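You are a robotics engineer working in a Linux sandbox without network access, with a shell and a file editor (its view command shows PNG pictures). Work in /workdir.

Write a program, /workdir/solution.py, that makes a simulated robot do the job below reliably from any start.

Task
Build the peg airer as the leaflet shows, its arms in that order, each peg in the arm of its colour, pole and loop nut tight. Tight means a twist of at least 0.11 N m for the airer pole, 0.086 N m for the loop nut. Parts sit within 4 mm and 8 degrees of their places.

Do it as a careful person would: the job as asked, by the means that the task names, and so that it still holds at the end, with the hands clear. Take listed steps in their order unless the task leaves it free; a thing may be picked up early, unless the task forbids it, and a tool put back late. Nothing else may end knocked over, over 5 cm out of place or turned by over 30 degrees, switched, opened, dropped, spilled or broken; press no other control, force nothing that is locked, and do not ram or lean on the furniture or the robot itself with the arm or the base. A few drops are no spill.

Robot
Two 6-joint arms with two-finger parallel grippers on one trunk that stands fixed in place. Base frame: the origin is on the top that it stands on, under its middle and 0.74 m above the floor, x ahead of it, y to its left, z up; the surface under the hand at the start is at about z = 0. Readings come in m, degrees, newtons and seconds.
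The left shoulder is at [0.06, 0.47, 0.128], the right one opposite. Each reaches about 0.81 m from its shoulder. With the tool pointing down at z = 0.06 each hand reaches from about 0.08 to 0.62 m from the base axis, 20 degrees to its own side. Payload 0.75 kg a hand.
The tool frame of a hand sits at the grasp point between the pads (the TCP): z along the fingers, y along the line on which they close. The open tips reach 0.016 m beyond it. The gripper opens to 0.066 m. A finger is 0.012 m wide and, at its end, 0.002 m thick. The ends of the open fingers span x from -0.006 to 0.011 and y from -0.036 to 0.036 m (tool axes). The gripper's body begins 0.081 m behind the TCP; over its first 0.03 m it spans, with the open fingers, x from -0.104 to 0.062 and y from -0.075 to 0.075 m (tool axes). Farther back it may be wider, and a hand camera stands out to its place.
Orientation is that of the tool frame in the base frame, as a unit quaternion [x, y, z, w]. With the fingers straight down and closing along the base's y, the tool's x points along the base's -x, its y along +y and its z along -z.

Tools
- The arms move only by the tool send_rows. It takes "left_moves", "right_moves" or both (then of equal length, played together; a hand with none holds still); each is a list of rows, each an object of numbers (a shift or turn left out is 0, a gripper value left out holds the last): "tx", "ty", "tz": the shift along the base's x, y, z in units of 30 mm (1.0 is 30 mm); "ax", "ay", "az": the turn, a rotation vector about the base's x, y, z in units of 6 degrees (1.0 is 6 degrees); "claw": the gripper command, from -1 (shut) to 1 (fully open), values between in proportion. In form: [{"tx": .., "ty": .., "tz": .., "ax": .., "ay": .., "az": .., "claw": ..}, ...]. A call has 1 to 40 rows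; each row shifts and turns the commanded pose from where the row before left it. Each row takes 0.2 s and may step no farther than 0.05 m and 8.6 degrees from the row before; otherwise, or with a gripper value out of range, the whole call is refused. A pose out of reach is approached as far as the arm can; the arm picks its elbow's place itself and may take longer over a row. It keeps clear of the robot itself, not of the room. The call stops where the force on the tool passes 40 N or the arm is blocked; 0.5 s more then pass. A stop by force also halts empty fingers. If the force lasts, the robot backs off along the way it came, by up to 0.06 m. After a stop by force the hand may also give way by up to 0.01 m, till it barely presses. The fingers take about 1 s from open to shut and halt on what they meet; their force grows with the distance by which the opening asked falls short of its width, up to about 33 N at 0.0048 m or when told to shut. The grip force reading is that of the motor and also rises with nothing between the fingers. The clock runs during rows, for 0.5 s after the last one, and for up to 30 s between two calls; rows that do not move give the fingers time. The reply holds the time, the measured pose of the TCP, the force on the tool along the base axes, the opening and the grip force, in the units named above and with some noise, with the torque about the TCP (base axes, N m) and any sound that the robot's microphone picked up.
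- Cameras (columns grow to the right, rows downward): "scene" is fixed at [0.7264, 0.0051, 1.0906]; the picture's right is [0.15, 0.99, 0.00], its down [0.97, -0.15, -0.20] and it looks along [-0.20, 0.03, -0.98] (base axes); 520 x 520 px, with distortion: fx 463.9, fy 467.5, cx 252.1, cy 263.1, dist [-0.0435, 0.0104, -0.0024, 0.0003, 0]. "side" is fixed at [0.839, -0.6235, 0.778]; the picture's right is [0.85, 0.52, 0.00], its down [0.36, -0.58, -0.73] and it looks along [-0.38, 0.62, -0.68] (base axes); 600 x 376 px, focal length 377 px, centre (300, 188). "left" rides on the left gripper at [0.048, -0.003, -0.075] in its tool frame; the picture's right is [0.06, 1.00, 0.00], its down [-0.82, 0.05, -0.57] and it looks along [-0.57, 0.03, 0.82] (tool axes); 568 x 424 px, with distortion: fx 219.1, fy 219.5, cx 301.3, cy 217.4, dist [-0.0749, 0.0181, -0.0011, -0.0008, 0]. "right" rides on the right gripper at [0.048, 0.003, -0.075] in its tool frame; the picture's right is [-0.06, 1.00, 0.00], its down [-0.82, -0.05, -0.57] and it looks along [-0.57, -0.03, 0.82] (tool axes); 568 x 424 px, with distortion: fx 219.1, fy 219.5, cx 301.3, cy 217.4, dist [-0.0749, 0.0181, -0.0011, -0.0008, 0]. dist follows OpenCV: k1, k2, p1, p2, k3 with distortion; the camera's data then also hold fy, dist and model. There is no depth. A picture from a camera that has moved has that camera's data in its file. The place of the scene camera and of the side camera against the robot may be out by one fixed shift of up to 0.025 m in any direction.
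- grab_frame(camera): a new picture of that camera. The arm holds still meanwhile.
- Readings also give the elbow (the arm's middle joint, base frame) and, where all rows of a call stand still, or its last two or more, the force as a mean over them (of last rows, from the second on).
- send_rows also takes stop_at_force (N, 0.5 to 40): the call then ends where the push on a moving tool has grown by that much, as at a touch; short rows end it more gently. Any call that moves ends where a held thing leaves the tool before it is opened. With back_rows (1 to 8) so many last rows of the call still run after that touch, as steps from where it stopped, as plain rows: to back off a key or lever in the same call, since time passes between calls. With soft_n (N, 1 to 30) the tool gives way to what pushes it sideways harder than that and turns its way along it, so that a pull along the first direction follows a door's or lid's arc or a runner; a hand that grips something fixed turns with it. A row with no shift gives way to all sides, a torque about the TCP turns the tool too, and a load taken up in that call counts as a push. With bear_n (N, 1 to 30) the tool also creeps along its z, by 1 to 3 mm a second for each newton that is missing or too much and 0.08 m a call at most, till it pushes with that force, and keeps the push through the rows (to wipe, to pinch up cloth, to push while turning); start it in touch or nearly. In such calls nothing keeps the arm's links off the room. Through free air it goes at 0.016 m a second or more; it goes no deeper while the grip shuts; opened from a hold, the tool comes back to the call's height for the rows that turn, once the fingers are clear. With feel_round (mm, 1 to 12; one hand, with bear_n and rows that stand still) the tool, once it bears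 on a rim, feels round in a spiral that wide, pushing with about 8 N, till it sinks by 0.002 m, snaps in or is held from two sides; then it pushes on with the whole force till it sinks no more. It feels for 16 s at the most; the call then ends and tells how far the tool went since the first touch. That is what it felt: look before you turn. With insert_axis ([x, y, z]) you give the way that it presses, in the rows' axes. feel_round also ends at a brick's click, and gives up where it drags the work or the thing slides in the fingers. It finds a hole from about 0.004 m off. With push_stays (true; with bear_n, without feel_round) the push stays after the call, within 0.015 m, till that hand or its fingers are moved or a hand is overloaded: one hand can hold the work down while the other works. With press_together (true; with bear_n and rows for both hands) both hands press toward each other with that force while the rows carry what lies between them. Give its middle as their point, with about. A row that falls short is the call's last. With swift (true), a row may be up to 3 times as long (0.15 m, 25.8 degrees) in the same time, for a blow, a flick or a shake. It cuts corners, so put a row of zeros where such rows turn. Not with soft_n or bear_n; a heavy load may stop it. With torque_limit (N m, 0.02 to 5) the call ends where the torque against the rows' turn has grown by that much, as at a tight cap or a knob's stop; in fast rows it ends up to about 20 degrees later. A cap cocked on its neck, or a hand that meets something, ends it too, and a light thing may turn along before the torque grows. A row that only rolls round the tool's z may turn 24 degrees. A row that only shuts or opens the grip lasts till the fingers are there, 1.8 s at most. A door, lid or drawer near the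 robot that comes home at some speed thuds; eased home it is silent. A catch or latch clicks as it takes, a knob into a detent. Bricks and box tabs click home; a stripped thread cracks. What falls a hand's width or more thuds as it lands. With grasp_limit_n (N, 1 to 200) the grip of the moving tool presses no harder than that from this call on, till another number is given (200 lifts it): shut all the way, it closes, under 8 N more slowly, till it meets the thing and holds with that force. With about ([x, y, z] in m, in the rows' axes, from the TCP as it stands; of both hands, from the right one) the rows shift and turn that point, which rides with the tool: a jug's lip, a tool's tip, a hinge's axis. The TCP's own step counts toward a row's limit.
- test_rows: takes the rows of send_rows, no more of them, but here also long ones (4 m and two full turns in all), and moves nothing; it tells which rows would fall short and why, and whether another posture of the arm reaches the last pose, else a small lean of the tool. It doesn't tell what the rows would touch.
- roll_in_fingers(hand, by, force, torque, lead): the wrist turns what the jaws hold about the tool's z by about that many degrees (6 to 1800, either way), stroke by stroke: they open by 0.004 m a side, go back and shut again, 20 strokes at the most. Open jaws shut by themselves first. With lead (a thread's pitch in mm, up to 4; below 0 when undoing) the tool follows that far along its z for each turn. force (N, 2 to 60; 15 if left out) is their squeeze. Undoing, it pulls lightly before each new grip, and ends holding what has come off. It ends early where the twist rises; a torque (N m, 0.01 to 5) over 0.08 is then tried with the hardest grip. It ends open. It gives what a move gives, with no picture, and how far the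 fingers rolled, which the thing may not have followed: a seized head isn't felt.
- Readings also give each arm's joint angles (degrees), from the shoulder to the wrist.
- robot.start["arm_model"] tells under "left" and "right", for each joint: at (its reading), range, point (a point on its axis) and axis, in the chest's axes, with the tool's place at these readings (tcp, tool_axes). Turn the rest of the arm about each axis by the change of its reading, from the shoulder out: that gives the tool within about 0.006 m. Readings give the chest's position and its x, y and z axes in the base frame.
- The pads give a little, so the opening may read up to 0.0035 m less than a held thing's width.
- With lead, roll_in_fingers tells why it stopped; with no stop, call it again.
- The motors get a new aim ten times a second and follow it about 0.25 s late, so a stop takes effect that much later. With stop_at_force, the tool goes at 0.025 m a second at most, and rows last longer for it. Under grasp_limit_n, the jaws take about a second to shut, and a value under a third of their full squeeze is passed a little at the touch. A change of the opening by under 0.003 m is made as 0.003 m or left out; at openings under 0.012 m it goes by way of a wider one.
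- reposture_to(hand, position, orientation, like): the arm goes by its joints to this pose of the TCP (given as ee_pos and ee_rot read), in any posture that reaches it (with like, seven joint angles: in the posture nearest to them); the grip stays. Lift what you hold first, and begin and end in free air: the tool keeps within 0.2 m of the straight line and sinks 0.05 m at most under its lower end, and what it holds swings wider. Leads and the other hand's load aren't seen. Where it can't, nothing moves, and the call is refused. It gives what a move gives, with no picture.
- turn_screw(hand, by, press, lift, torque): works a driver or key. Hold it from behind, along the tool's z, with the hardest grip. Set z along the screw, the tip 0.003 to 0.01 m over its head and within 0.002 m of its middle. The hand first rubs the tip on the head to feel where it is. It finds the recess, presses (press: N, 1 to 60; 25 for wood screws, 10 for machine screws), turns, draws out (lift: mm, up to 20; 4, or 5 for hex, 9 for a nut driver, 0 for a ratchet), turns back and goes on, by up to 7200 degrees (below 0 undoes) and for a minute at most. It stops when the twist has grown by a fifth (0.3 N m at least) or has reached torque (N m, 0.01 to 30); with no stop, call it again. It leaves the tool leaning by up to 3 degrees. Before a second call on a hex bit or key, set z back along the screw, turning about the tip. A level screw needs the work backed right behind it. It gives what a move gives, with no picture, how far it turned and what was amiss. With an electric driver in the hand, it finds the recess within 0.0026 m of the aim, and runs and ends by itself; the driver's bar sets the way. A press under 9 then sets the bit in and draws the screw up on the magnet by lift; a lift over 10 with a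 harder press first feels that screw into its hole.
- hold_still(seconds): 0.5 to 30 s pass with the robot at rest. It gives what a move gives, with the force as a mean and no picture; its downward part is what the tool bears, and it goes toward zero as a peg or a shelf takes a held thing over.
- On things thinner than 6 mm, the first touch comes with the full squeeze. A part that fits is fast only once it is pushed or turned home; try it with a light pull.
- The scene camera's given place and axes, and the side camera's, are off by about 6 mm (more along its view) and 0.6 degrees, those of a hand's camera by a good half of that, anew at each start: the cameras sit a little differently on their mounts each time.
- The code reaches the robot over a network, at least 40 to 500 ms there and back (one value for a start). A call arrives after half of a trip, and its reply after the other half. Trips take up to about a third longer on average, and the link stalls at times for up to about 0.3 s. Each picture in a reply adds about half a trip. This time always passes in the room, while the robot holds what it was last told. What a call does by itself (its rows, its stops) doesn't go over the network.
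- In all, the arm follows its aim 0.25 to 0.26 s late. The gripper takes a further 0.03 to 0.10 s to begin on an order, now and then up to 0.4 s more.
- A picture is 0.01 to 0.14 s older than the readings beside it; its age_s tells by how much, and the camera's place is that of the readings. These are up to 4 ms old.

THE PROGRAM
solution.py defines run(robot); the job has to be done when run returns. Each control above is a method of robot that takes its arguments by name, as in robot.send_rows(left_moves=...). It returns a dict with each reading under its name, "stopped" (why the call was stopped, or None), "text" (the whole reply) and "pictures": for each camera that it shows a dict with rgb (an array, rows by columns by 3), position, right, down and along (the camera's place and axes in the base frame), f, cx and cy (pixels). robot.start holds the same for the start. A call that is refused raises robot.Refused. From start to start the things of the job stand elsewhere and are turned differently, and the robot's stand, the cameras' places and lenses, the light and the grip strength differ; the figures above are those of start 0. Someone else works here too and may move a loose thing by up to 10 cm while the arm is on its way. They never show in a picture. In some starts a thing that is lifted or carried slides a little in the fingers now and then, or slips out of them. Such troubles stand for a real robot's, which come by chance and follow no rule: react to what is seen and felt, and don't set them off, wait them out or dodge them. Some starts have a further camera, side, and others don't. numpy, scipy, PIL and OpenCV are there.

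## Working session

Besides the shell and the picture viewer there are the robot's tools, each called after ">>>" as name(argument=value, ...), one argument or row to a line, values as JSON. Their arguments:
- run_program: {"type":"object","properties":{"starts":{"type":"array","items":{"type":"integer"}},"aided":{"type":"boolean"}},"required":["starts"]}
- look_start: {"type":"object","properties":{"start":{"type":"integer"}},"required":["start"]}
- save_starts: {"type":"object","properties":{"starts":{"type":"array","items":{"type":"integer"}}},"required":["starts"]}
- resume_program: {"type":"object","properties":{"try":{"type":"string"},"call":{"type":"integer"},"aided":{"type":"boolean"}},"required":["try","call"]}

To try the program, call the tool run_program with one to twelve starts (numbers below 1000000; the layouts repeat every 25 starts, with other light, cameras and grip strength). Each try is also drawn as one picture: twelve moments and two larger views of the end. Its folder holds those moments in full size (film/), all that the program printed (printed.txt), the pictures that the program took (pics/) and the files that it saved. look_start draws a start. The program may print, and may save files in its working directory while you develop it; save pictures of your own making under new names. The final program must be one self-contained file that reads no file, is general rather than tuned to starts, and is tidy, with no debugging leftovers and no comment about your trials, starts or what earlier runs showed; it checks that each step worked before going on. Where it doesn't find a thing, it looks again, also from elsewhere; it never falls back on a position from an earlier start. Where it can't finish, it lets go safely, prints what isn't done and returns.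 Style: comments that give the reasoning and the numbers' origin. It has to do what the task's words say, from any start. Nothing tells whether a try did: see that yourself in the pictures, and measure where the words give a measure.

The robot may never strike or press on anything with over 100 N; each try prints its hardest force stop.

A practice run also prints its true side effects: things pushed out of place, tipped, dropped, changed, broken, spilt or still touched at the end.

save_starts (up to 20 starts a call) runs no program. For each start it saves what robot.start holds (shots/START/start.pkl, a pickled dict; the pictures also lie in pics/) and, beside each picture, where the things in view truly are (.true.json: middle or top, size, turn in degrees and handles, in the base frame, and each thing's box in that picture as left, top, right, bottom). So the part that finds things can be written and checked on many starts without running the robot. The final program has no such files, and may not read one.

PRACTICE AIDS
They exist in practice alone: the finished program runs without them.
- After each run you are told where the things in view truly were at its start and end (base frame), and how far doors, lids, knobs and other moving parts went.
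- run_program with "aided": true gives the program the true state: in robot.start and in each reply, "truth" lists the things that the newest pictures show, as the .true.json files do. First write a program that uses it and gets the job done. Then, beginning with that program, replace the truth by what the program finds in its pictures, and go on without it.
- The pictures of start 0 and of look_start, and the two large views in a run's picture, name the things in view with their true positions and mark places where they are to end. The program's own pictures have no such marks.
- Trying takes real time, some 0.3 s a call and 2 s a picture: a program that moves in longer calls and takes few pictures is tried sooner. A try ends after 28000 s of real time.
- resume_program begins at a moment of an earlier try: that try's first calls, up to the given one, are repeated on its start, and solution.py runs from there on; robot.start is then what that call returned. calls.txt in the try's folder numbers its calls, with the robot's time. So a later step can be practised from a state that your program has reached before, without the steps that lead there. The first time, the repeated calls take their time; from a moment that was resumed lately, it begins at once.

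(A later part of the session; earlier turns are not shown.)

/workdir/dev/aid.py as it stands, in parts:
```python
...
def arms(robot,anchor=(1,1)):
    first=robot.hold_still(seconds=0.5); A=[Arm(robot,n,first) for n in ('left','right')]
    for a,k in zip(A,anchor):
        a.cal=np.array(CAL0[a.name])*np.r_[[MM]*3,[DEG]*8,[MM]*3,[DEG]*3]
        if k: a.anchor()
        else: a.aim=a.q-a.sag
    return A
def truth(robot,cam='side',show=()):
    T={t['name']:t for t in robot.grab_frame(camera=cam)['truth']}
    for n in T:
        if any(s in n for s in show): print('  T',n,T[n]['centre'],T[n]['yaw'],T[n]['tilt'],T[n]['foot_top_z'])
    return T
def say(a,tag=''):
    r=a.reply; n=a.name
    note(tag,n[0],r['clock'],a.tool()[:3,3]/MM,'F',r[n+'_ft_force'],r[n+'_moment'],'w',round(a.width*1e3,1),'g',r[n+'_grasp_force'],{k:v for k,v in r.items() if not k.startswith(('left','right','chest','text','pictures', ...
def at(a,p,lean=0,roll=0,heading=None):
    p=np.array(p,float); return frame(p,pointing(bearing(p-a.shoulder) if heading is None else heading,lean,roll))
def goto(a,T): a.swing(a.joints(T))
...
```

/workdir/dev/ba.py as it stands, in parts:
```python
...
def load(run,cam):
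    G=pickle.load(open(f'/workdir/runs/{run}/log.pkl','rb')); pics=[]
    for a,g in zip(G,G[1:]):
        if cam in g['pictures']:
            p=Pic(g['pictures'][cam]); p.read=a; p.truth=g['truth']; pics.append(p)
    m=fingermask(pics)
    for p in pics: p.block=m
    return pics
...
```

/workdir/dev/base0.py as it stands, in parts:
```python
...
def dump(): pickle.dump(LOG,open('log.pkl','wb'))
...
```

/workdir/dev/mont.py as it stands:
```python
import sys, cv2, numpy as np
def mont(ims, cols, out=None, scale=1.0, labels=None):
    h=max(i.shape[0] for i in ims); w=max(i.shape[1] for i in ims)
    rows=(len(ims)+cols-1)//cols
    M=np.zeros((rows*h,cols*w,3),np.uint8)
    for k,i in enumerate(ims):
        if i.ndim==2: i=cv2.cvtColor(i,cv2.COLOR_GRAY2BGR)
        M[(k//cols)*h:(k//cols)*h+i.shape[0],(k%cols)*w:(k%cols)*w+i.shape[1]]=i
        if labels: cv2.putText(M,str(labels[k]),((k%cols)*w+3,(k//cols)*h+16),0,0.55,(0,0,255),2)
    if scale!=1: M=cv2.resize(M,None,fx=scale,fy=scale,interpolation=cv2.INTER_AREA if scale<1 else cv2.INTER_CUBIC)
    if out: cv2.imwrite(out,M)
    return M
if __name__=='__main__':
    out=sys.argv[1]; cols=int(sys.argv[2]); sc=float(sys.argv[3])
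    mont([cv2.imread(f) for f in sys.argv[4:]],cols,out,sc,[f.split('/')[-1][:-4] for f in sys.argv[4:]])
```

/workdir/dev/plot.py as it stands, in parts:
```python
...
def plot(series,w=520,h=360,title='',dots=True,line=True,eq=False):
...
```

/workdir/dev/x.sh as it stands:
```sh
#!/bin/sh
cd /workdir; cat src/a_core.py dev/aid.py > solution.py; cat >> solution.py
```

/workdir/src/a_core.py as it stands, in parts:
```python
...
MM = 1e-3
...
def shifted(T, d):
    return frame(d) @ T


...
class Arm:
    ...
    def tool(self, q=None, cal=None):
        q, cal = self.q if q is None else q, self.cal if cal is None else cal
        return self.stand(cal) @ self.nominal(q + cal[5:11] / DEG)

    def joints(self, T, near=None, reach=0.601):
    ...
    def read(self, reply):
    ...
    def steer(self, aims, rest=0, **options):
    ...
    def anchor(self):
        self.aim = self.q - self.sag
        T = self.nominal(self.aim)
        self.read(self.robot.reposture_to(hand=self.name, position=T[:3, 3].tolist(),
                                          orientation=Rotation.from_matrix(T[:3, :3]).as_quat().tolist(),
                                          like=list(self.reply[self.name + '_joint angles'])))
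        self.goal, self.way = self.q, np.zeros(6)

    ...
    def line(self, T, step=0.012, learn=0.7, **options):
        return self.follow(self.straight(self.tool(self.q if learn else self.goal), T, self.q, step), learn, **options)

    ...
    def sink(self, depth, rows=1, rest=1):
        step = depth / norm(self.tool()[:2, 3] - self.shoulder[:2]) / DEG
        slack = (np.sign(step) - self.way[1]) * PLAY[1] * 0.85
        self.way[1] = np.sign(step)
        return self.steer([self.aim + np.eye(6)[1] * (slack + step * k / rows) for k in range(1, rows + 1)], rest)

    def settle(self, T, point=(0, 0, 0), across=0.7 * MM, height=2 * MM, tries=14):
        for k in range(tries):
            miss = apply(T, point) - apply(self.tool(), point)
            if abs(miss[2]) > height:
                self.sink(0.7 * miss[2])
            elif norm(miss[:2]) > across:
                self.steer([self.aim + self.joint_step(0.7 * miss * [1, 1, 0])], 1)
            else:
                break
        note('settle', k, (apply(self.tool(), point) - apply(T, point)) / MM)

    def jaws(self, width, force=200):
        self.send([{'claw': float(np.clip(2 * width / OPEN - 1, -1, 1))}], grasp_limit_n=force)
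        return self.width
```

```bash
cd /workdir; sed -i 's/self.sink(0.7 \* miss\[2\])/self.sink(-0.7 * miss[2])/' src/a_core.py
dev/x.sh <<'E'
def run(robot):
    L,R=arms(robot)
    goto(R,at(R,[0.36,-0.25,0.25]))
    T=at(L,[0.453,-0.029,0.036],20); T=shifted(T,-0.009*T[:3,2]*[1,1,0])
    L.jaws(0.02)
    goto(L,shifted(T,[0,0,0.12])); L.line(shifted(T,[0,0,0.02])); L.line(T,0.005); L.settle(T,height=3*MM)
    for k in range(6): L.sink(0.002); say(L,'down')
    L.jaws(0); say(L,'stud')
    for k in range(1,5):
        U=shifted(T,np.array([0.365-0.453,0.06+0.029,0])*k/4); L.line(U,0.006,learn=0); say(L); truth(robot,'side',['foot'])
    L.jaws(0.03); L.line(shifted(U,[0,0,0.2]),0.02); F=truth(robot,'side',['foot'])['airer foot']['centre']
    T=at(L,[0.495,0.39,0.092]); L.jaws(0.05)
    goto(L,shifted(T,[0,0,0.13])); L.line(T,0.008); L.settle(T)
    L.jaws(0); say(L,'pole')
    L.sink(-0.025,4); say(L)
    L.line(shifted(T,[0,0,0.11])); say(L); truth(robot,'left',['pole'])
    U=at(L,[F[0],F[1],0.088+0.038])
    goto(L,shifted(U,[0,0,0.075])); L.line(U,0.008); L.settle(U,(0,0,0.088),0.6*MM); say(L)
    goto(R,at(R,[0.35,-0.03,0.05],35,0,75)); truth(robot,'right',['pole','foot'])
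    for k in range(8): L.sink(0.002); say(L,'down')
    truth(robot,'right',['pole','foot'])
    for k in range(6):
        L.steer([L.aim+np.eye(6)[5]*25],1); say(L,'turn')
    truth(robot,'right',['pole','foot'])
    for k in range(3):
        L.read(robot.roll_in_fingers(hand='left',by=720,lead=1.25,torque=0.15)); say(L,'roll'); print(L.reply['text'].split('clock')[0])
        truth(robot,'right',['pole','foot'])
E
```

```text
(no output)
```

>>> run_program(
  starts=[0],
  aided=true,
)

```text
start 0: the program crashed; ended at 7 s after 5 calls; force stops 0; side effects: none; picture: runs/014_start0/film.png
truly, at the start (base frame, m): airer foot middle [0.453, -0.029, 0.016], turned 98.0 degrees; airer hub middle [0.498, 0.26, 0.023], turned 90.0 degrees; red airer arm middle [0.566, -0.303, 0.022], turned 106.0 degrees; red swivel peg middle [0.361, 0.416, 0.038], turned 125.0 degrees; yellow airer arm middle [0.436, -0.341, 0.022], turned 106.0 degrees; yellow swivel peg middle [0.47, 0.176, 0.038], turned -161.0 degrees; green airer arm middle [0.522, -0.316, 0.022], turned 106.0 degrees; green swivel peg middle [0.352, 0.276, 0.038], turned -100.0 degrees; blue airer arm middle [0.393, -0.353, 0.022], turned 106.0 degrees; blue swivel peg middle [0.374, 0.186, 0.038], turned 95.0 degrees; pink airer arm middle [0.479, -0.328, 0.022], turned 106.0 degrees; pink swivel peg middle [0.651, 0.227, 0.038], turned 109.0 degrees; clamp disc middle [0.58, 0.26, 0.01], turned 90.0 degrees; airer pole middle [0.495, 0.39, 0.08], turned 90.0 degrees; loop nut middle [0.58, 0.38, 0.029], turned 90.0 degrees; airer leaflet middle [0.175, 0.01, 0.133], turned 84.0 degrees
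truly, at the end (base frame, m): airer foot middle [0.453, -0.029, 0.016], turned 98.0 degrees; airer hub middle [0.498, 0.26, 0.023], turned 90.0 degrees; red airer arm middle [0.566, -0.303, 0.022], turned 106.0 degrees; red swivel peg middle [0.361, 0.416, 0.038], turned 125.0 degrees; yellow airer arm middle [0.436, -0.341, 0.022], turned 106.0 degrees; yellow swivel peg middle [0.47, 0.176, 0.038], turned -161.0 degrees; green airer arm middle [0.522, -0.316, 0.022], turned 106.0 degrees; green swivel peg middle [0.352, 0.276, 0.038], turned -100.0 degrees; blue airer arm middle [0.393, -0.353, 0.022], turned 106.0 degrees; blue swivel peg middle [0.374, 0.186, 0.038], turned 95.0 degrees; pink airer arm middle [0.479, -0.328, 0.022], turned 106.0 degrees; pink swivel peg middle [0.651, 0.227, 0.038], turned 109.0 degrees; clamp disc middle [0.58, 0.26, 0.01], turned 90.0 degrees; airer pole middle [0.495, 0.39, 0.08], turned 90.0 degrees; loop nut middle [0.58, 0.38, 0.029], turned 90.0 degrees; airer leaflet middle [0.175, 0.01, 0.133], turned 84.0 degrees
Traceback (most recent call last):
  File "solution.py", line 270, in run
    goto(L,shifted(T,[0,0,0.12])); L.line(shifted(T,[0,0,0.02])); L.line(T,0.005); L.settle(T,height=3*MM)
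    ~~~~^^^^^^^^^^^^^^^^^^^^^^^^^
  File "solution.py", line 259, in goto
    def goto(a,T): a.swing(a.joints(T))
                   ~~~~~~~^^^^^^^^^^^^^
  File "solution.py", line 195, in swing
    n = int(np.max(np.abs(q - self.q) / [1, 1, 1.5, 2.5, 2.5, 2.5]) / pace) + 2
                          ~~^~~~~~~~
TypeError: unsupported operand type(s) for -: 'NoneType' and 'float'
```

```bash
cd /workdir; sed -i 's/0.036\],20); T=shifted/0.036],25); T=shifted/' solution.py
```

```text
(no output)
```

>>> run_program(
  starts=[0],
  aided=true,
)

```text
start 0: the program crashed; ended at 71 s after 49 calls; force stops 0; side effects: airer pole is still touched; picture: runs/015_start0/film.png
truly, at the start (base frame, m): airer foot middle [0.453, -0.029, 0.016], turned 98.0 degrees; airer hub middle [0.498, 0.26, 0.023], turned 90.0 degrees; red airer arm middle [0.566, -0.303, 0.022], turned 106.0 degrees; red swivel peg middle [0.361, 0.416, 0.038], turned 125.0 degrees; yellow airer arm middle [0.436, -0.341, 0.022], turned 106.0 degrees; yellow swivel peg middle [0.47, 0.176, 0.038], turned -161.0 degrees; green airer arm middle [0.522, -0.316, 0.022], turned 106.0 degrees; green swivel peg middle [0.352, 0.276, 0.038], turned -100.0 degrees; blue airer arm middle [0.393, -0.353, 0.022], turned 106.0 degrees; blue swivel peg middle [0.374, 0.186, 0.038], turned 95.0 degrees; pink airer arm middle [0.479, -0.328, 0.022], turned 106.0 degrees; pink swivel peg middle [0.651, 0.227, 0.038], turned 109.0 degrees; clamp disc middle [0.58, 0.26, 0.01], turned 90.0 degrees; airer pole middle [0.495, 0.39, 0.08], turned 90.0 degrees; loop nut middle [0.58, 0.38, 0.029], turned 90.0 degrees; airer leaflet middle [0.175, 0.01, 0.133], turned 84.0 degrees
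truly, at the end (base frame, m): airer foot middle [0.408, 0.018, 0.016], turned 101.0 degrees; airer hub middle [0.498, 0.26, 0.023], turned 90.0 degrees; red airer arm middle [0.566, -0.303, 0.022], turned 106.0 degrees; red swivel peg middle [0.361, 0.416, 0.038], turned 125.0 degrees; yellow airer arm middle [0.436, -0.341, 0.022], turned 106.0 degrees; yellow swivel peg middle [0.47, 0.176, 0.038], turned -161.0 degrees; green airer arm middle [0.522, -0.316, 0.022], turned 106.0 degrees; green swivel peg middle [0.352, 0.276, 0.038], turned -100.0 degrees; blue airer arm middle [0.393, -0.353, 0.022], turned 106.0 degrees; blue swivel peg middle [0.374, 0.186, 0.038], turned 95.0 degrees; pink airer arm middle [0.479, -0.328, 0.022], turned 106.0 degrees; pink swivel peg middle [0.651, 0.227, 0.038], turned 108.0 degrees; clamp disc middle [0.58, 0.26, 0.01], turned 90.0 degrees; airer pole middle [0.496, 0.391, 0.186], turned 91.0 degrees; loop nut middle [0.581, 0.38, 0.029], turned 90.0 degrees; airer parts tray middle [0.511, 0.32, 0.037], turned 90.0 degrees
6, 7.2] [-0.22, -0.3, 0.01] w 19.4 g 0.2 {}
down l 29.4 [450.88 -25.46  38.16] F [4.3, -1.8, 8.8] [-0.02, -0.15, 0.02] w 19.4 g 0.1 {}
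down l 30.5 [450.88 -25.48  38.16] F [5.6, -4.1, 10.4] [0.1, -0.03, -0.02] w 19.4 g 0.0 {}
down l 31.5 [450.83 -25.54  38.18] F [9.5, -6.6, 13.1] [0.01, 0.15, -0.02] w 19.4 g 0.1 {}
stud l 32.6 [449.58 -25.89  38.48] F [-5.9, 7.2, 7.5] [-0.12, -0.28, 0.05] w 7.2 g 32.9 {}
 l 34.8 [430.93  -3.77  38.34] F [16.5, -16.4, -3.3] [0.19, 0.19, -0.01] w 7.2 g 33.6 {}
  T airer foot [0.434, -0.009, 0.016] 99.0 0 [0.0, 0.032]
 l 37.4 [409.36  19.34  38.35] F [15.5, -15.6, -4.8] [0.16, 0.18, 0.03] w 7.0 g 32.9 {}
  T airer foot [0.414, 0.012, 0.016] 101.0 0 [0.0, 0.032]
STOP stopped in row 5 (left hand): the held thing left the tool; the commanded pose is now the measured one 
 l 39.6 [389.74  35.42  40.5 ] F [-3.8, 3.9, -2.5] [-0.17, -0.2, -0.03] w 0.0 g 24.0 {'stopped': 'stopped in row 5 (left hand): the held thing left the tool; the commanded pose is now the measured one', 'stopped in row 5 (left hand)': 'the held thing left the tool; the commanded pose is now the measured one'}
  T airer foot [0.408, 0.018, 0.016] 101.0 0 [0.0, 0.032]
 l 42.4 [366.19  59.31  53.66] F [9.4, -10.1, -2.4] [0.23, 0.17, 0.0] w 0.0 g 24.1 {}
  T airer foot [0.408, 0.018, 0.016] 101.0 0 [0.0, 0.032]
  T airer foot [0.408, 0.018, 0.016] 101.0 0 [0.0, 0.032]
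settle 7 [-0.04  0.55  0.05]
pole l 66.5 [495.42 390.45  93.53] F [7.1, -0.7, 0.2] [0.0, 0.29, 0.0] w 20.5 g 33.2 {}
 l 68.2 [496.9  390.13 116.67] F [6.1, 0.3, -4.7] [-0.01, 0.21, -0.04] w 20.5 g 33.2 {}
 l 70.9 [496.34 391.17 200.33] F [-14.7, 4.0, -7.6] [-0.05, -0.26, -0.04] w 20.5 g 33.5 {}
  T airer pole [0.496, 0.391, 0.186] 91.0 2 [0.11, 0.262]
Traceback (most recent call last):
  File "solution.py", line 282, in run
    goto(L,shifted(U,[0,0,0.075])); L.line(U,0.008); L.settle(U,(0,0,0.088),0.6*MM); say(L)
    ~~~~^^^^^^^^^^^^^^^^^^^^^^^^^^
  File "solution.py", line 259, in goto
    def goto(a,T): a.swing(a.joints(T))
                   ~~~~~~~^^^^^^^^^^^^^
  File "solution.py", line 195, in swing
    n = int(np.max(np.abs(q - self.q) / [1, 1, 1.5, 2.5, 2.5, 2.5]) / pace) + 2
                          ~~^~~~~~~~
TypeError: unsupported operand type(s) for -: 'NoneType' and 'float'
```

```bash
cd /workdir; dev/x.sh <<'E'
def run(robot):
    L,R=arms(robot)
    goto(L,at(L,[0.42,0.35,0.26]))
    T=at(R,[0.453,-0.029,0.037],22,heading=45); T=shifted(T,-0.011*T[:3,2]*[1,1,0])
    R.jaws(0.02)
    goto(R,shifted(T,[0,0,0.12])); R.line(shifted(T,[0,0,0.02])); R.line(T,0.005); R.settle(T,height=3*MM)
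    R.jaws(0); say(R,'stud'); R.sink(-0.008)
    for k in range(1,4):
        U=shifted(T,np.array([0.365-0.453,0.06+0.029,0])*k/3); q=R.joints(U); R.steer([R.aim+(q-R.goal)*i/6 for i in range(1,7)]); R.goal=q; say(R); truth(robot,'side',['foot'])
    R.jaws(0.03); R.line(shifted(U,[0,0,0.05]),0.02); goto(R,at(R,[0.38,-0.1,0.15],22)); F=truth(robot,'side',['foot'])['airer foot']['centre']; R.jaws(1)
    T=at(L,[0.495,0.39,0.092]); L.jaws(0.05)
    goto(L,shifted(T,[0,0,0.13])); L.line(T,0.008); L.settle(T)
    L.jaws(0); say(L,'pole')
    L.sink(-0.025,4); say(L)
    L.line(shifted(T,[0,0,0.11])); say(L); truth(robot,'left',['pole'])
    U=at(L,[F[0],F[1],0.088+0.038])
    goto(L,shifted(U,[0,0,0.07])); L.line(U,0.008); L.settle(U,(0,0,0.088),0.6*MM); say(L)
    goto(R,at(R,[0.35,-0.03,0.05],35,0,75)); truth(robot,'right',['pole','foot'])
    for k in range(8): L.sink(0.002); say(L,'down')
    truth(robot,'right',['pole','foot'])
    for k in range(6):
        L.steer([L.aim+np.eye(6)[5]*25],1); say(L,'turn')
    truth(robot,'right',['pole','foot'])
    for k in range(3):
        L.read(robot.roll_in_fingers(hand='left',by=720,lead=1.25,torque=0.15)); say(L,'roll'); print(L.reply['text'].split('clock')[0])
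        truth(robot,'right',['pole','foot'])
E
```

```text
(no output)
```

>>> run_program(
  starts=[0],
  aided=true,
)

```text
start 0: the program ran to its end; ended at 122 s after 71 calls; force stops 1, the hardest at 40 N; side effects: none; picture: runs/016_start0/film.png
truly, at the start (base frame, m): airer foot middle [0.453, -0.029, 0.016], turned 98.0 degrees; airer hub middle [0.498, 0.26, 0.023], turned 90.0 degrees; red airer arm middle [0.566, -0.303, 0.022], turned 106.0 degrees; red swivel peg middle [0.361, 0.416, 0.038], turned 125.0 degrees; yellow airer arm middle [0.436, -0.341, 0.022], turned 106.0 degrees; yellow swivel peg middle [0.47, 0.176, 0.038], turned -161.0 degrees; green airer arm middle [0.522, -0.316, 0.022], turned 106.0 degrees; green swivel peg middle [0.352, 0.276, 0.038], turned -100.0 degrees; blue airer arm middle [0.393, -0.353, 0.022], turned 106.0 degrees; blue swivel peg middle [0.374, 0.186, 0.038], turned 95.0 degrees; pink airer arm middle [0.479, -0.328, 0.022], turned 106.0 degrees; pink swivel peg middle [0.651, 0.227, 0.038], turned 109.0 degrees; clamp disc middle [0.58, 0.26, 0.01], turned 90.0 degrees; airer pole middle [0.495, 0.39, 0.08], turned 90.0 degrees; loop nut middle [0.58, 0.38, 0.029], turned 90.0 degrees; airer leaflet middle [0.175, 0.01, 0.133], turned 84.0 degrees
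truly, at the end (base frame, m): airer foot middle [0.363, 0.054, 0.016], turned 90.0 degrees; airer hub middle [0.499, 0.26, 0.023], turned 90.0 degrees; red airer arm middle [0.566, -0.303, 0.022], turned 106.0 degrees; red swivel peg middle [0.361, 0.416, 0.038], turned 125.0 degrees; yellow airer arm middle [0.436, -0.341, 0.022], turned 106.0 degrees; yellow swivel peg middle [0.47, 0.176, 0.038], turned -161.0 degrees; green airer arm middle [0.522, -0.316, 0.022], turned 106.0 degrees; green swivel peg middle [0.352, 0.276, 0.038], turned -100.0 degrees; blue airer arm middle [0.393, -0.353, 0.022], turned 106.0 degrees; blue swivel peg middle [0.374, 0.186, 0.038], turned 95.0 degrees; pink airer arm middle [0.479, -0.328, 0.022], turned 106.0 degrees; pink swivel peg middle [0.652, 0.227, 0.038], turned 108.0 degrees; clamp disc middle [0.581, 0.26, 0.01], turned 90.0 degrees; airer pole middle [0.474, 0.082, 0.016], turned -67.0 degrees; loop nut middle [0.581, 0.38, 0.029], turned 90.0 degrees; airer leaflet middle [0.175, 0.01, 0.133], turned 84.0 degrees
5 g 32.6 {'stops so far': '1, the hardest at 40 N'}
down l 79.7 [365.14  63.33 109.2 ] F [-0.3, 2.2, 18.4] [0.33, 0.26, -0.02] w 20.5 g 33.7 {'stops so far': '1, the hardest at 40 N'}
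down l 80.7 [365.5   62.76 109.16] F [-9.9, 12.5, 13.5] [-0.06, -0.05, -0.02] w 20.5 g 32.5 {'stops so far': '1, the hardest at 40 N'}
down l 81.8 [365.44  62.65 109.27] F [-0.3, 0.4, 19.0] [0.34, 0.31, -0.07] w 20.5 g 33.3 {'stops so far': '1, the hardest at 40 N'}
down l 82.9 [365.66  62.36 109.28] F [-8.9, 12.4, 15.1] [-0.07, -0.24, -0.01] w 20.5 g 33.3 {'stops so far': '1, the hardest at 40 N'}
  T airer foot [0.363, 0.054, 0.016] 90.0 0 [0.0, 0.032]
  T airer pole [0.365, 0.063, 0.097] 46.0 6 [0.02, 0.173]
turn l 84.6 [367.08  60.96 108.92] F [7.3, -9.8, 25.9] [0.29, 0.28, 0.02] w 20.5 g 33.2 {'stops so far': '1, the hardest at 40 N'}
turn l 86.0 [366.73  59.82 108.96] F [5.9, -7.7, 23.3] [0.15, 0.2, 0.02] w 20.7 g 33.3 {'stops so far': '1, the hardest at 40 N'}
turn l 87.5 [365.73  59.73 108.87] F [5.9, -8.6, 25.2] [0.25, 0.3, 0.01] w 20.7 g 33.2 {'stops so far': '1, the hardest at 40 N'}
turn l 89.0 [366.09  59.58 108.64] F [5.4, -8.9, 24.1] [0.3, 0.29, -0.02] w 20.7 g 33.7 {'stops so far': '1, the hardest at 40 N'}
turn l 90.4 [367.01  59.69 108.84] F [6.9, -9.4, 23.0] [0.24, 0.16, 0.12] w 20.7 g 32.9 {'stops so far': '1, the hardest at 40 N'}
turn l 91.9 [368.72  59.42 108.6 ] F [-0.2, -0.7, 17.9] [-0.07, -0.33, 0.07] w 20.7 g 32.8 {'stops so far': '1, the hardest at 40 N'}
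  T airer foot [0.363, 0.054, 0.016] 90.0 0 [0.0, 0.032]
  T airer pole [0.37, 0.059, 0.097] -104.0 8 [0.02, 0.173]
roll l 116.6 [368.83  60.61 113.81] F [1.2, -0.7, 0.2] [-0.05, -0.04, -0.01] w 0.0 g 25.8 {'stopped': 'the grip shut on nothing', 'stops so far': '1, the hardest at 40 N'}

  T airer foot [0.363, 0.054, 0.016] 90.0 0 [0.0, 0.032]
  T airer pole [0.474, 0.082, 0.016] -67.0 99 [-0.011, 0.043]
roll l 119.0 [368.83  60.61 113.81] F [0.9, -1.1, 0.5] [-0.08, -0.05, 0.0] w 0.0 g 25.9 {'stopped': 'the jaws are shut, and hold nothing', 'stops so far': '1, the hardest at 40 N'}

  T airer foot [0.363, 0.054, 0.016] 90.0 0 [0.0, 0.032]
  T airer pole [0.474, 0.082, 0.016] -67.0 99 [-0.011, 0.043]
roll l 121.4 [368.83  60.61 113.81] F [1.1, -1.6, 0.4] [-0.06, -0.07, -0.01] w 0.0 g 25.7 {'stopped': 'the jaws are shut, and hold nothing', 'stops so far': '1, the hardest at 40 N'}

  T airer foot [0.363, 0.054, 0.016] 90.0 0 [0.0, 0.032]
  T airer pole [0.474, 0.082, 0.016] -67.0 99 [-0.011, 0.043]
```

```bash
cd /workdir; head -30 runs/016_start0/printed.txt | cut -c1-330; sed -i "s/'truth','clock')) and v/'truth','clock','stops so','stopped in')) and v/" dev/aid.py; P=runs/016_start0/pics; python3 dev/mont.py v/a.png 3 0.9 $(ls $P/*right.png | sed -n '2,4p'); grep -n grab runs/016_start0/calls.txt
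```

```text
settle 0 [ 0.62 -0.    1.87]
stud r 17.4 [451.26 -32.34  38.87] F [2.9, 2.4, 7.3] [-0.13, 0.08, -0.01] w 7.2 g 32.8 {}
 r 20.4 [419.47  -9.52  39.32] F [-10.2, -14.7, -14.6] [0.29, -0.12, 0.01] w 7.2 g 33.0 {}
  T airer foot [0.42, -0.006, 0.016] 91.0 0 [0.0, 0.032]
 r 22.5 [389.67  20.12  39.47] F [-13.3, -20.0, -13.2] [0.31, -0.08, 0.0] w 7.2 g 32.5 {}
  T airer foot [0.391, 0.023, 0.016] 91.0 0 [0.0, 0.032]
 r 24.6 [362.12  50.97  39.45] F [-11.3, -22.7, -13.4] [0.26, -0.12, 0.0] w 7.2 g 33.5 {}
  T airer foot [0.363, 0.054, 0.016] 90.0 0 [0.0, 0.032]
  T airer foot [0.363, 0.054, 0.016] 90.0 0 [0.0, 0.032]
settle 3 [0.36 0.07 0.56]
pole l 45.1 [495.38 389.98  92.9 ] F [9.4, -0.4, -0.4] [-0.03, 0.12, -0.07] w 20.5 g 32.9 {}
 l 46.8 [496.34 389.83 118.04] F [12.4, -2.2, -1.8] [-0.06, -0.09, 0.02] w 20.5 g 33.4 {}
 l 49.2 [493.13 390.45 199.43] F [-14.1, 2.1, -5.9] [-0.06, -0.25, -0.01] w 20.5 g 32.6 {}
  T airer pole [0.493, 0.39, 0.186] 91.0 1 [0.11, 0.262]
settle 13 [ 0.24  0.71 -0.18]
 l 71.5 [362.89  55.04 125.82] F [0.8, -1.3, -4.8] [-0.21, -0.07, -0.01] w 20.5 g 32.8 {}
STOP stopped in row 10 (right hand): the force on the tool passed its limit at 40 N (the readings are from after the stop) (hand on the other arm); the commanded pose is now the measured one 
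  T airer foot [0.363, 0.054, 0.016] 90.0 0 [0.0, 0.032]
  T airer pole [0.363, 0.066, 0.104] 46.0 3 [0.027, 0.18]
down l 75.4 [363.56  65.17 109.22] F [-7.6, 9.9, 5.9] [0.01, -0.05, 0.02] w 20.5 g 33.2 {'stops so far': '1, the hardest at 40 N'}
down l 76.5 [363.94  64.65 109.3 ] F [-7.0, 9.1, 10.3] [0.32, 0.23, -0.04] w 20.5 g 33.1 {'stops so far': '1, the hardest at 40 N'}
down l 77.5 [364.65  63.86 109.27] F [-9.7, 12.6, 9.8] [-0.11, -0.06, 0.02] w 20.5 g 32.8 {'stops so far': '1, the hardest at 40 N'}
down l 78.6 [364.64  63.86 109.18] F [-6.7, 7.7, 12.3] [0.3, 0.21, -0.01] w 20.5 g 32.6 {'stops so far': '1, the hardest at 40 N'}
down l 79.7 [365.14  63.33 109.2 ] F [-0.3, 2.2, 18.4] [0.33, 0.26, -0.02] w 20.5 g 33.7 {'stops so far': '1, the hardest at 40 N'}
down l 80.7 [365.5   62.76 109.16] F [-9.9, 12.5, 13.5] [-0.06, -0.05, -0.02] w 20.5 g 32.5 {'stops so far': '1, the hardest at 40 N'}
down l 81.8 [365.44  62.65 109.27] F [-0.3, 0.4, 19.0] [0.34, 0.31, -0.07] w 20.5 g 33.3 {'stops so far': '1, the hardest at 40 N'}
down l 82.9 [365.66  62.36 109.28] F [-8.9, 12.4, 15.1] [-0.07, -0.24, -0.01] w 20.5 g 33.3 {'stops so far': '1, the hardest at 40 N'}
  T airer foot [0.363, 0.054, 0.016] 90.0 0 [0.0, 0.032]
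  T airer pole [0.365, 0.063, 0.097] 46.0 6 [0.02, 0.173]
turn l 84.6 [367.08  60.96 108.92] F [7.3, -9.8, 25.9] [0.29, 0.28, 0.02] w 20.5 g 33.2 {'stops so far': '1, the hardest at 40 N'}
12:12 20.5 s grab_frame
14:14 22.7 s grab_frame
16:16 24.8 s grab_frame
20:20 31.3 s grab_frame
31:31 49.4 s grab_frame
49:49 74.2 s grab_frame
58:58 83.0 s grab_frame
65:65 92.0 s grab_frame
67:67 116.8 s grab_frame
69:69 119.2 s grab_frame
71:71 121.6 s grab_frame
```

View /workdir/v/a.png

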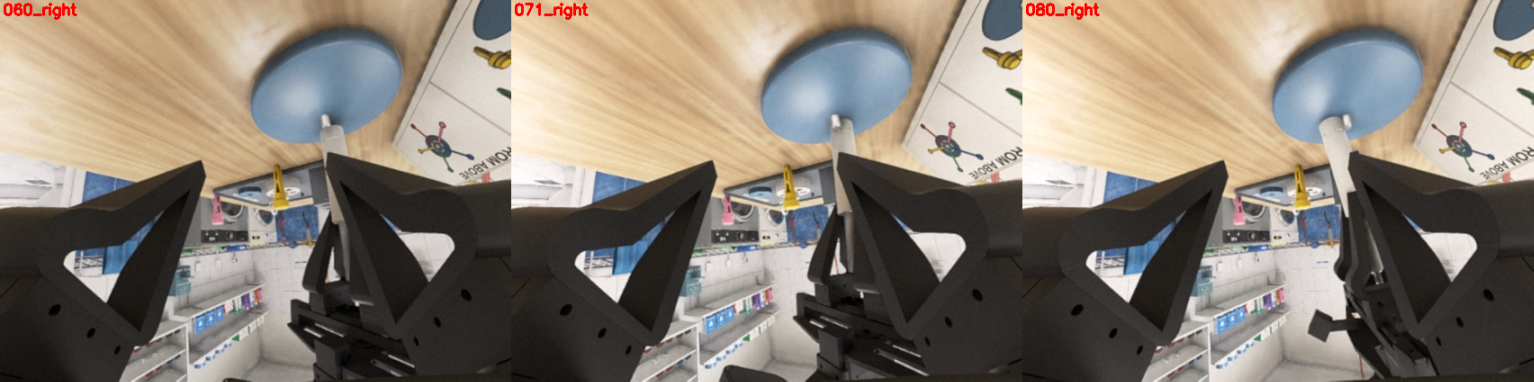

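```bash
cd /workdir; dev/x.sh <<'E'
def run(robot):
    L,R=arms(robot,(0,0)); say(L)
    for k in range(9): L.sink(0.002); say(L,'down')
    truth(robot,'right',['pole'])
    for k in range(3):
        L.steer([L.aim+np.eye(6)[5]*50],1); say(L,'turn')
    truth(robot,'right',['pole'])
    for k in range(3):
        L.read(robot.roll_in_fingers(hand='left',by=720,lead=1.25,torque=0.15)); say(L,'roll'); print(L.reply['text'].split('clock')[0])
        truth(robot,'right',['pole','foot'])
E
```

```text
(no output)
```

>>> resume_program(
  try="016_start0",
  call=47,
  aided=true,
)

```text
start 0: the program ran to its end; ended at 233 s after 21 calls; force stops 0; side effects: none; picture: runs/017_start0/film.png
truly, at the start (base frame, m): airer foot middle [0.453, -0.029, 0.016], turned 98.0 degrees; airer hub middle [0.498, 0.26, 0.023], turned 90.0 degrees; red airer arm middle [0.566, -0.303, 0.022], turned 106.0 degrees; red swivel peg middle [0.361, 0.416, 0.038], turned 125.0 degrees; yellow airer arm middle [0.436, -0.341, 0.022], turned 106.0 degrees; yellow swivel peg middle [0.47, 0.176, 0.038], turned -161.0 degrees; green airer arm middle [0.522, -0.316, 0.022], turned 106.0 degrees; green swivel peg middle [0.352, 0.276, 0.038], turned -100.0 degrees; blue airer arm middle [0.393, -0.353, 0.022], turned 106.0 degrees; blue swivel peg middle [0.374, 0.186, 0.038], turned 95.0 degrees; pink airer arm middle [0.479, -0.328, 0.022], turned 106.0 degrees; pink swivel peg middle [0.651, 0.227, 0.038], turned 109.0 degrees; clamp disc middle [0.58, 0.26, 0.01], turned 90.0 degrees; airer pole middle [0.495, 0.39, 0.08], turned 90.0 degrees; loop nut middle [0.58, 0.38, 0.029], turned 90.0 degrees; airer leaflet middle [0.175, 0.01, 0.133],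 turned 84.0 degrees
truly, at the end (base frame, m): airer foot middle [0.362, 0.056, 0.016], turned 90.0 degrees; airer hub middle [0.499, 0.26, 0.023], turned 90.0 degrees; red airer arm middle [0.566, -0.303, 0.022], turned 106.0 degrees; red swivel peg middle [0.361, 0.416, 0.038], turned 125.0 degrees; yellow airer arm middle [0.436, -0.341, 0.022], turned 106.0 degrees; yellow swivel peg middle [0.47, 0.176, 0.038], turned -161.0 degrees; green airer arm middle [0.522, -0.316, 0.022], turned 106.0 degrees; green swivel peg middle [0.352, 0.276, 0.038], turned -100.0 degrees; blue airer arm middle [0.393, -0.353, 0.022], turned 106.0 degrees; blue swivel peg middle [0.374, 0.186, 0.038], turned 95.0 degrees; pink airer arm middle [0.479, -0.328, 0.022], turned 106.0 degrees; pink swivel peg middle [0.652, 0.227, 0.038], turned 108.0 degrees; clamp disc middle [0.581, 0.26, 0.01], turned 90.0 degrees; airer pole middle [0.362, 0.056, 0.098], turned -166.0 degrees; loop nut middle [0.581, 0.38, 0.029], turned 90.0 degrees; airer leaflet middle [0.175, 0.01, 0.133], turned 84.0 degrees
 l 72.6 [362.95  55.04 125.99] F [1.1, -2.1, -4.9] [-0.18, -0.06, 0.01] w 20.5 g 32.9 {}
down l 73.7 [363.43  54.49 125.96] F [1.0, -0.4, -1.3] [-0.18, -0.18, 0.02] w 20.5 g 33.6 {}
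down l 74.7 [363.23  54.71 125.79] F [5.7, -7.5, 3.5] [0.25, 0.16, 0.0] w 20.5 g 33.5 {}
down l 75.8 [362.78  53.88 125.26] F [-4.7, 5.6, -1.7] [-0.15, -0.22, -0.01] w 20.5 g 32.7 {}
down l 76.9 [362.68  53.85 125.25] F [0.0, 1.9, 1.2] [0.13, 0.02, 0.03] w 20.5 g 32.7 {}
down l 78.0 [362.23  54.49 125.25] F [-5.7, 7.2, -0.8] [0.0, 0.04, 0.0] w 20.5 g 32.8 {}
down l 79.0 [362.27  54.46 123.33] F [-5.4, 6.7, -1.0] [0.08, 0.03, -0.01] w 20.5 g 33.5 {}
down l 80.1 [362.35  54.44 121.72] F [-3.6, 4.6, 1.1] [0.1, 0.13, -0.03] w 20.5 g 33.4 {}
down l 81.2 [362.17  54.42 121.32] F [-2.4, 4.2, 1.9] [0.22, 0.19, -0.02] w 20.5 g 33.1 {}
down l 82.2 [362.7   53.64 120.8 ] F [-8.6, 10.8, -0.4] [-0.39, -0.28, 0.02] w 20.5 g 32.6 {}
  T airer pole [0.362, 0.054, 0.107] 46.0 1 [0.032, 0.183]
turn l 84.7 [363.94  54.11 116.6 ] F [-9.5, 12.3, -3.8] [-0.28, -0.4, 0.05] w 20.5 g 32.7 {}
turn l 86.7 [365.    54.27 116.4 ] F [-8.2, 12.5, -6.0] [-0.43, -0.48, 0.03] w 20.7 g 33.0 {}
turn l 88.8 [363.72  54.83 115.78] F [-8.3, 10.9, -3.4] [-0.23, -0.17, 0.07] w 20.7 g 33.0 {}
  T airer pole [0.363, 0.055, 0.103] -104.0 1 [0.027, 0.178]
roll l 133.5 [364.26  54.69 118.36] F [-0.6, -2.0, 0.5] [0.37, 0.06, 0.04] w 21.1 g 15.8 {'stopped': 'the arm has no room for the strokes', 'fingers rolled': 88.0, 'strokes': 4}

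  T airer foot [0.363, 0.055, 0.016] 90.0 0 [0.0, 0.032]
  T airer pole [0.363, 0.055, 0.099] 164.0 0 [0.024, 0.175]
roll l 197.6 [364.03  54.88 122.09] F [-3.4, 4.0, -1.5] [-0.14, -0.08, 0.06] w 33.1 g 0.0 {'fingers rolled': 332.0, 'strokes': 7}

  T airer foot [0.362, 0.056, 0.016] 90.0 0 [0.0, 0.032]
  T airer pole [0.362, 0.056, 0.098] -166.0 0 [0.022, 0.174]
roll l 232.3 [383.95  69.79 177.18] F [-6.5, 6.9, -5.3] [-0.15, -0.21, -0.03] w 65.9 g 0.1 {'stopped': 'the force on the tool changed by as much as was asked; the commanded pose is now the measured one'}

  T airer foot [0.362, 0.056, 0.016] 90.0 0 [0.0, 0.032]
  T airer pole [0.362, 0.056, 0.098] -166.0 0 [0.022, 0.174]
```

```bash
cd /workdir; dev/x.sh <<'E'
def run(robot):
    L,R=arms(robot,(0,0)); L.way[1]=-1; E5=np.eye(6)[5]
    for k in range(8): L.sink(0.003); say(L,'down')
    truth(robot,'right',['pole']); LOG=[]
    def turn(d,n):
        for k in range(n):
            L.steer([L.aim+E5*d],0); m=L.reply['left_moment'][2]; LOG.append((L.q[5],L.aim[5],m,*L.tool()[:3,3],L.width))
            ex={k:v for k,v in L.reply.items() if not k.startswith(('left','right','chest','text','pictures','truth','clock')) and v}
            if ex: print(len(LOG),ex)
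    turn(16,10); truth(robot,'right',['pole'])
    for s in range(2):
        L.jaws(0.036); L.sink(-0.001); L.steer([L.aim-E5*160,L.aim-E5*320]); L.settle(at(L,[0.363,0.0545,0.112]),height=3*MM); L.jaws(0)
        for j in range(4): turn(8,10); truth(robot,'right',['pole','foot'])
    pickle.dump(LOG,open('log.pkl','wb'))
E
```

```text
(no output)
```

>>> resume_program(
  try="016_start0",
  call=47,
  aided=true,
)

```text
start 0: the program ran to its end; ended at 210 s after 136 calls; force stops 0; side effects: airer pole is still touched; picture: runs/018_start0/film.png
truly, at the start (base frame, m): airer foot middle [0.453, -0.029, 0.016], turned 98.0 degrees; airer hub middle [0.498, 0.26, 0.023], turned 90.0 degrees; red airer arm middle [0.566, -0.303, 0.022], turned 106.0 degrees; red swivel peg middle [0.361, 0.416, 0.038], turned 125.0 degrees; yellow airer arm middle [0.436, -0.341, 0.022], turned 106.0 degrees; yellow swivel peg middle [0.47, 0.176, 0.038], turned -161.0 degrees; green airer arm middle [0.522, -0.316, 0.022], turned 106.0 degrees; green swivel peg middle [0.352, 0.276, 0.038], turned -100.0 degrees; blue airer arm middle [0.393, -0.353, 0.022], turned 106.0 degrees; blue swivel peg middle [0.374, 0.186, 0.038], turned 95.0 degrees; pink airer arm middle [0.479, -0.328, 0.022], turned 106.0 degrees; pink swivel peg middle [0.651, 0.227, 0.038], turned 109.0 degrees; clamp disc middle [0.58, 0.26, 0.01], turned 90.0 degrees; airer pole middle [0.495, 0.39, 0.08], turned 90.0 degrees; loop nut middle [0.58, 0.38, 0.029], turned 90.0 degrees; airer leaflet middle [0.175, 0.01, 0.133], turned 84.0 degrees
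truly, at the end (base frame, m): airer foot middle [0.357, 0.064, 0.018], turned 45.0 degrees; airer hub middle [0.499, 0.26, 0.023], turned 90.0 degrees; red airer arm middle [0.566, -0.303, 0.022], turned 106.0 degrees; red swivel peg middle [0.361, 0.416, 0.038], turned 125.0 degrees; yellow airer arm middle [0.436, -0.341, 0.022], turned 106.0 degrees; yellow swivel peg middle [0.47, 0.176, 0.038], turned -161.0 degrees; green airer arm middle [0.522, -0.316, 0.022], turned 106.0 degrees; green swivel peg middle [0.352, 0.276, 0.038], turned -100.0 degrees; blue airer arm middle [0.393, -0.353, 0.022], turned 106.0 degrees; blue swivel peg middle [0.374, 0.186, 0.038], turned 95.0 degrees; pink airer arm middle [0.479, -0.328, 0.022], turned 106.0 degrees; pink swivel peg middle [0.652, 0.227, 0.038], turned 108.0 degrees; clamp disc middle [0.581, 0.26, 0.01], turned 90.0 degrees; airer pole middle [0.359, 0.062, 0.099], turned -33.0 degrees; loop nut middle [0.581, 0.38, 0.029], turned 90.0 degrees; airer leaflet middle [0.175, 0.01, 0.133], turned 84.0 degrees
down l 73.7 [362.96  54.87 124.16] F [2.2, -1.7, 3.8] [0.22, 0.16, -0.04] w 20.5 g 33.1 {}
down l 74.8 [362.3   54.36 121.04] F [-1.2, 2.5, 3.2] [0.2, 0.05, 0.04] w 20.5 g 32.9 {}
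down l 75.8 [362.43  54.23 121.16] F [-9.6, 12.2, 1.3] [-0.26, -0.21, -0.01] w 20.5 g 32.7 {}
down l 76.9 [362.37  54.31 121.12] F [-3.0, 6.2, 6.8] [0.22, 0.17, 0.01] w 20.5 g 32.7 {}
down l 77.9 [362.46  53.82 121.25] F [-9.5, 12.2, 6.6] [-0.12, -0.16, 0.0] w 20.5 g 32.8 {}
down l 79.0 [363.07  53.18 120.98] F [3.9, -4.4, 16.9] [0.42, 0.26, 0.0] w 20.5 g 33.1 {}
down l 80.1 [363.07  53.18 120.98] F [1.0, -0.1, 14.9] [0.36, 0.03, 0.01] w 20.5 g 32.9 {}
down l 81.1 [363.08  53.16 120.99] F [-3.3, 5.7, 16.0] [0.2, 0.12, -0.03] w 20.5 g 32.9 {}
  T airer pole [0.363, 0.053, 0.108] 46.0 2 [0.032, 0.184]
  T airer pole [0.363, 0.054, 0.099] -114.0 0 [0.023, 0.175]
settle 13 [0.47 0.3  2.21]
  T airer foot [0.363, 0.054, 0.016] 90.0 0 [0.0, 0.032]
  T airer pole [0.363, 0.054, 0.099] 167.0 0 [0.023, 0.175]
  T airer foot [0.36, 0.056, 0.016] 88.0 0 [0.0, 0.032]
  T airer pole [0.36, 0.057, 0.099] 87.0 0 [0.023, 0.174]
  T airer foot [0.358, 0.06, 0.018] 78.0 1 [0.0, 0.035]
  T airer pole [0.36, 0.06, 0.1] 8.0 1 [0.024, 0.176]
  T airer foot [0.361, 0.061, 0.018] 73.0 2 [-0.001, 0.037]
  T airer pole [0.363, 0.059, 0.1] -72.0 2 [0.024, 0.176]
settle 6 [-0.26  0.28  1.85]
  T airer foot [0.364, 0.057, 0.016] 74.0 0 [0.0, 0.032]
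  T airer pole [0.364, 0.057, 0.098] -153.0 0 [0.022, 0.174]
  T airer foot [0.367, 0.054, 0.016] 73.0 0 [0.0, 0.032]
  T airer pole [0.367, 0.054, 0.098] 127.0 0 [0.022, 0.173]
  T airer foot [0.357, 0.056, 0.017] 62.0 1 [0.0, 0.035]
  T airer pole [0.359, 0.056, 0.099] 47.0 1 [0.022, 0.175]
  T airer foot [0.357, 0.064, 0.018] 45.0 2 [-0.001, 0.037]
  T airer pole [0.359, 0.062, 0.099] -33.0 2 [0.023, 0.175]
```

```bash
cd /workdir; python3 - <<'E'
import sys; sys.path.insert(0,'dev')
from base0 import *; from plot import *; from mont import *
G=np.array(pickle.load(open('runs/018_start0/log.pkl','rb'))); n=range(len(G))
mont([plot([(n,G[:,1]-G[:,0])],title='lag'),plot([(n,G[:,2])],title='Mz'),plot([(n,1e3*(G[:,k]-G[0,k])) for k in (3,4,5)],title='xyz')],3,'v/a.png',0.8)
E
```

```text
(no output)
```

View /workdir/v/a.png

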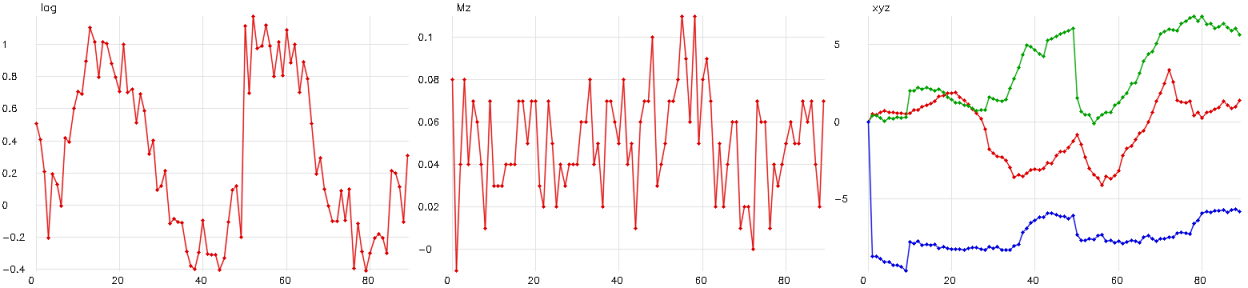

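```bash
cd /workdir; dev/x.sh <<'E'
def run(robot):
    L,R=arms(robot,(1,0)); E5=np.eye(6)[5]; say(L)
    L.settle(at(L,[0.363,0.054,0.125]),(0,0,0.088),height=3*MM)
    for k in range(5): L.sink(0.004); say(L,'down')
    truth(robot,'right',['pole']); LOG=[]
    def turn(d,n):
        for k in range(n):
            L.steer([L.aim+E5*d],0); m=L.reply['left_moment'][2]; LOG.append((L.q[5],L.aim[5],m,*L.tool()[:3,3],L.width))
            ex={k:v for k,v in L.reply.items() if not k.startswith(('left','right','chest','text','pictures','truth','clock')) and v}
            if ex: print(len(LOG),ex)
    turn(16,10); truth(robot,'right',['pole'])
    for s in range(4):
        L.jaws(0.036)
        if s==0: L.sink(-0.008); L.anchor()
        L.steer([L.aim-E5*160,L.aim-E5*320]); L.settle(at(L,[0.363,0.054,0.112]),height=3*MM); L.jaws(0)
        for j in range(2): turn(16,10); truth(robot,'right',['pole','foot'])
    pickle.dump(LOG,open('log.pkl','wb'))
E
```

```text
(no output)
```

>>> resume_program(
  try="016_start0",
  call=47,
  aided=true,
)

```text
start 0: the program ran to its end; ended at 245 s after 140 calls; force stops 0; side effects: airer pole is still touched; picture: runs/019_start0/film.png
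truly, at the start (base frame, m): airer foot middle [0.453, -0.029, 0.016], turned 98.0 degrees; airer hub middle [0.498, 0.26, 0.023], turned 90.0 degrees; red airer arm middle [0.566, -0.303, 0.022], turned 106.0 degrees; red swivel peg middle [0.361, 0.416, 0.038], turned 125.0 degrees; yellow airer arm middle [0.436, -0.341, 0.022], turned 106.0 degrees; yellow swivel peg middle [0.47, 0.176, 0.038], turned -161.0 degrees; green airer arm middle [0.522, -0.316, 0.022], turned 106.0 degrees; green swivel peg middle [0.352, 0.276, 0.038], turned -100.0 degrees; blue airer arm middle [0.393, -0.353, 0.022], turned 106.0 degrees; blue swivel peg middle [0.374, 0.186, 0.038], turned 95.0 degrees; pink airer arm middle [0.479, -0.328, 0.022], turned 106.0 degrees; pink swivel peg middle [0.651, 0.227, 0.038], turned 109.0 degrees; clamp disc middle [0.58, 0.26, 0.01], turned 90.0 degrees; airer pole middle [0.495, 0.39, 0.08], turned 90.0 degrees; loop nut middle [0.58, 0.38, 0.029], turned 90.0 degrees; airer leaflet middle [0.175, 0.01, 0.133], turned 84.0 degrees
truly, at the end (base frame, m): airer foot middle [0.366, 0.055, 0.016], turned 65.0 degrees; airer hub middle [0.499, 0.26, 0.023], turned 90.0 degrees; red airer arm middle [0.566, -0.303, 0.022], turned 106.0 degrees; red swivel peg middle [0.361, 0.416, 0.038], turned 125.0 degrees; yellow airer arm middle [0.436, -0.341, 0.022], turned 106.0 degrees; yellow swivel peg middle [0.47, 0.176, 0.038], turned -161.0 degrees; green airer arm middle [0.522, -0.316, 0.022], turned 106.0 degrees; green swivel peg middle [0.352, 0.276, 0.038], turned -100.0 degrees; blue airer arm middle [0.393, -0.353, 0.022], turned 106.0 degrees; blue swivel peg middle [0.374, 0.186, 0.038], turned 95.0 degrees; pink airer arm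 middle [0.479, -0.328, 0.022], turned 106.0 degrees; pink swivel peg middle [0.652, 0.227, 0.038], turned 108.0 degrees; clamp disc middle [0.581, 0.26, 0.01], turned 90.0 degrees; airer pole middle [0.366, 0.055, 0.096], turned 22.0 degrees; loop nut middle [0.581, 0.38, 0.029], turned 90.0 degrees; airer leaflet middle [0.175, 0.01, 0.133], turned 84.0 degrees
 l 73.5 [363.11  54.84 125.09] F [2.6, -2.7, -0.8] [-0.15, -0.12, -0.01] w 20.5 g 33.1 {}
settle 4 [0.14 0.24 2.2 ]
down l 78.9 [363.16  53.65 120.14] F [-10.3, 14.0, -2.7] [-0.27, -0.19, -0.01] w 20.5 g 33.3 {}
down l 79.9 [363.48  52.89 116.17] F [-0.4, 3.1, 2.5] [0.24, 0.14, -0.04] w 20.5 g 33.3 {}
down l 81.0 [363.98  53.75 112.83] F [-6.0, 9.7, 0.9] [-0.32, -0.13, 0.02] w 20.5 g 33.0 {}
down l 82.0 [363.83  53.75 112.86] F [-8.3, 13.9, 1.8] [-0.4, -0.16, -0.03] w 20.5 g 32.4 {}
down l 83.1 [363.91  53.58 112.85] F [-8.8, 13.9, 6.7] [-0.27, -0.25, -0.04] w 20.5 g 33.3 {}
  T airer pole [0.363, 0.054, 0.1] 47.0 0 [0.024, 0.175]
  T airer pole [0.363, 0.054, 0.099] -114.0 0 [0.023, 0.175]
settle 4 [-0.04  0.59 -1.66]
  T airer foot [0.362, 0.056, 0.016] 89.0 0 [0.0, 0.032]
  T airer pole [0.362, 0.056, 0.099] 87.0 0 [0.023, 0.174]
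  T airer foot [0.362, 0.057, 0.016] 88.0 0 [0.0, 0.032]
  T airer pole [0.362, 0.057, 0.098] -72.0 0 [0.022, 0.174]
settle 4 [-0.1   0.28 -2.95]
  T airer foot [0.363, 0.054, 0.016] 89.0 0 [0.0, 0.032]
  T airer pole [0.363, 0.054, 0.097] 128.0 0 [0.022, 0.173]
  T airer foot [0.363, 0.054, 0.016] 89.0 0 [0.0, 0.032]
  T airer pole [0.363, 0.054, 0.097] -32.0 0 [0.021, 0.173]
settle 2 [ 0.12  0.59 -1.54]
  T airer foot [0.363, 0.054, 0.016] 89.0 0 [0.0, 0.032]
  T airer pole [0.363, 0.054, 0.096] 168.0 0 [0.021, 0.172]
  T airer foot [0.363, 0.054, 0.016] 84.0 0 [0.0, 0.032]
  T airer pole [0.363, 0.054, 0.096] 41.0 0 [0.02, 0.172]
settle 5 [ 0.58 -0.16  1.76]
  T airer foot [0.363, 0.055, 0.016] 79.0 0 [0.0, 0.032]
  T airer pole [0.363, 0.055, 0.096] 35.0 0 [0.02, 0.172]
  T airer foot [0.366, 0.055, 0.016] 65.0 0 [0.0, 0.032]
  T airer pole [0.366, 0.055, 0.096] 22.0 0 [0.02, 0.172]
```

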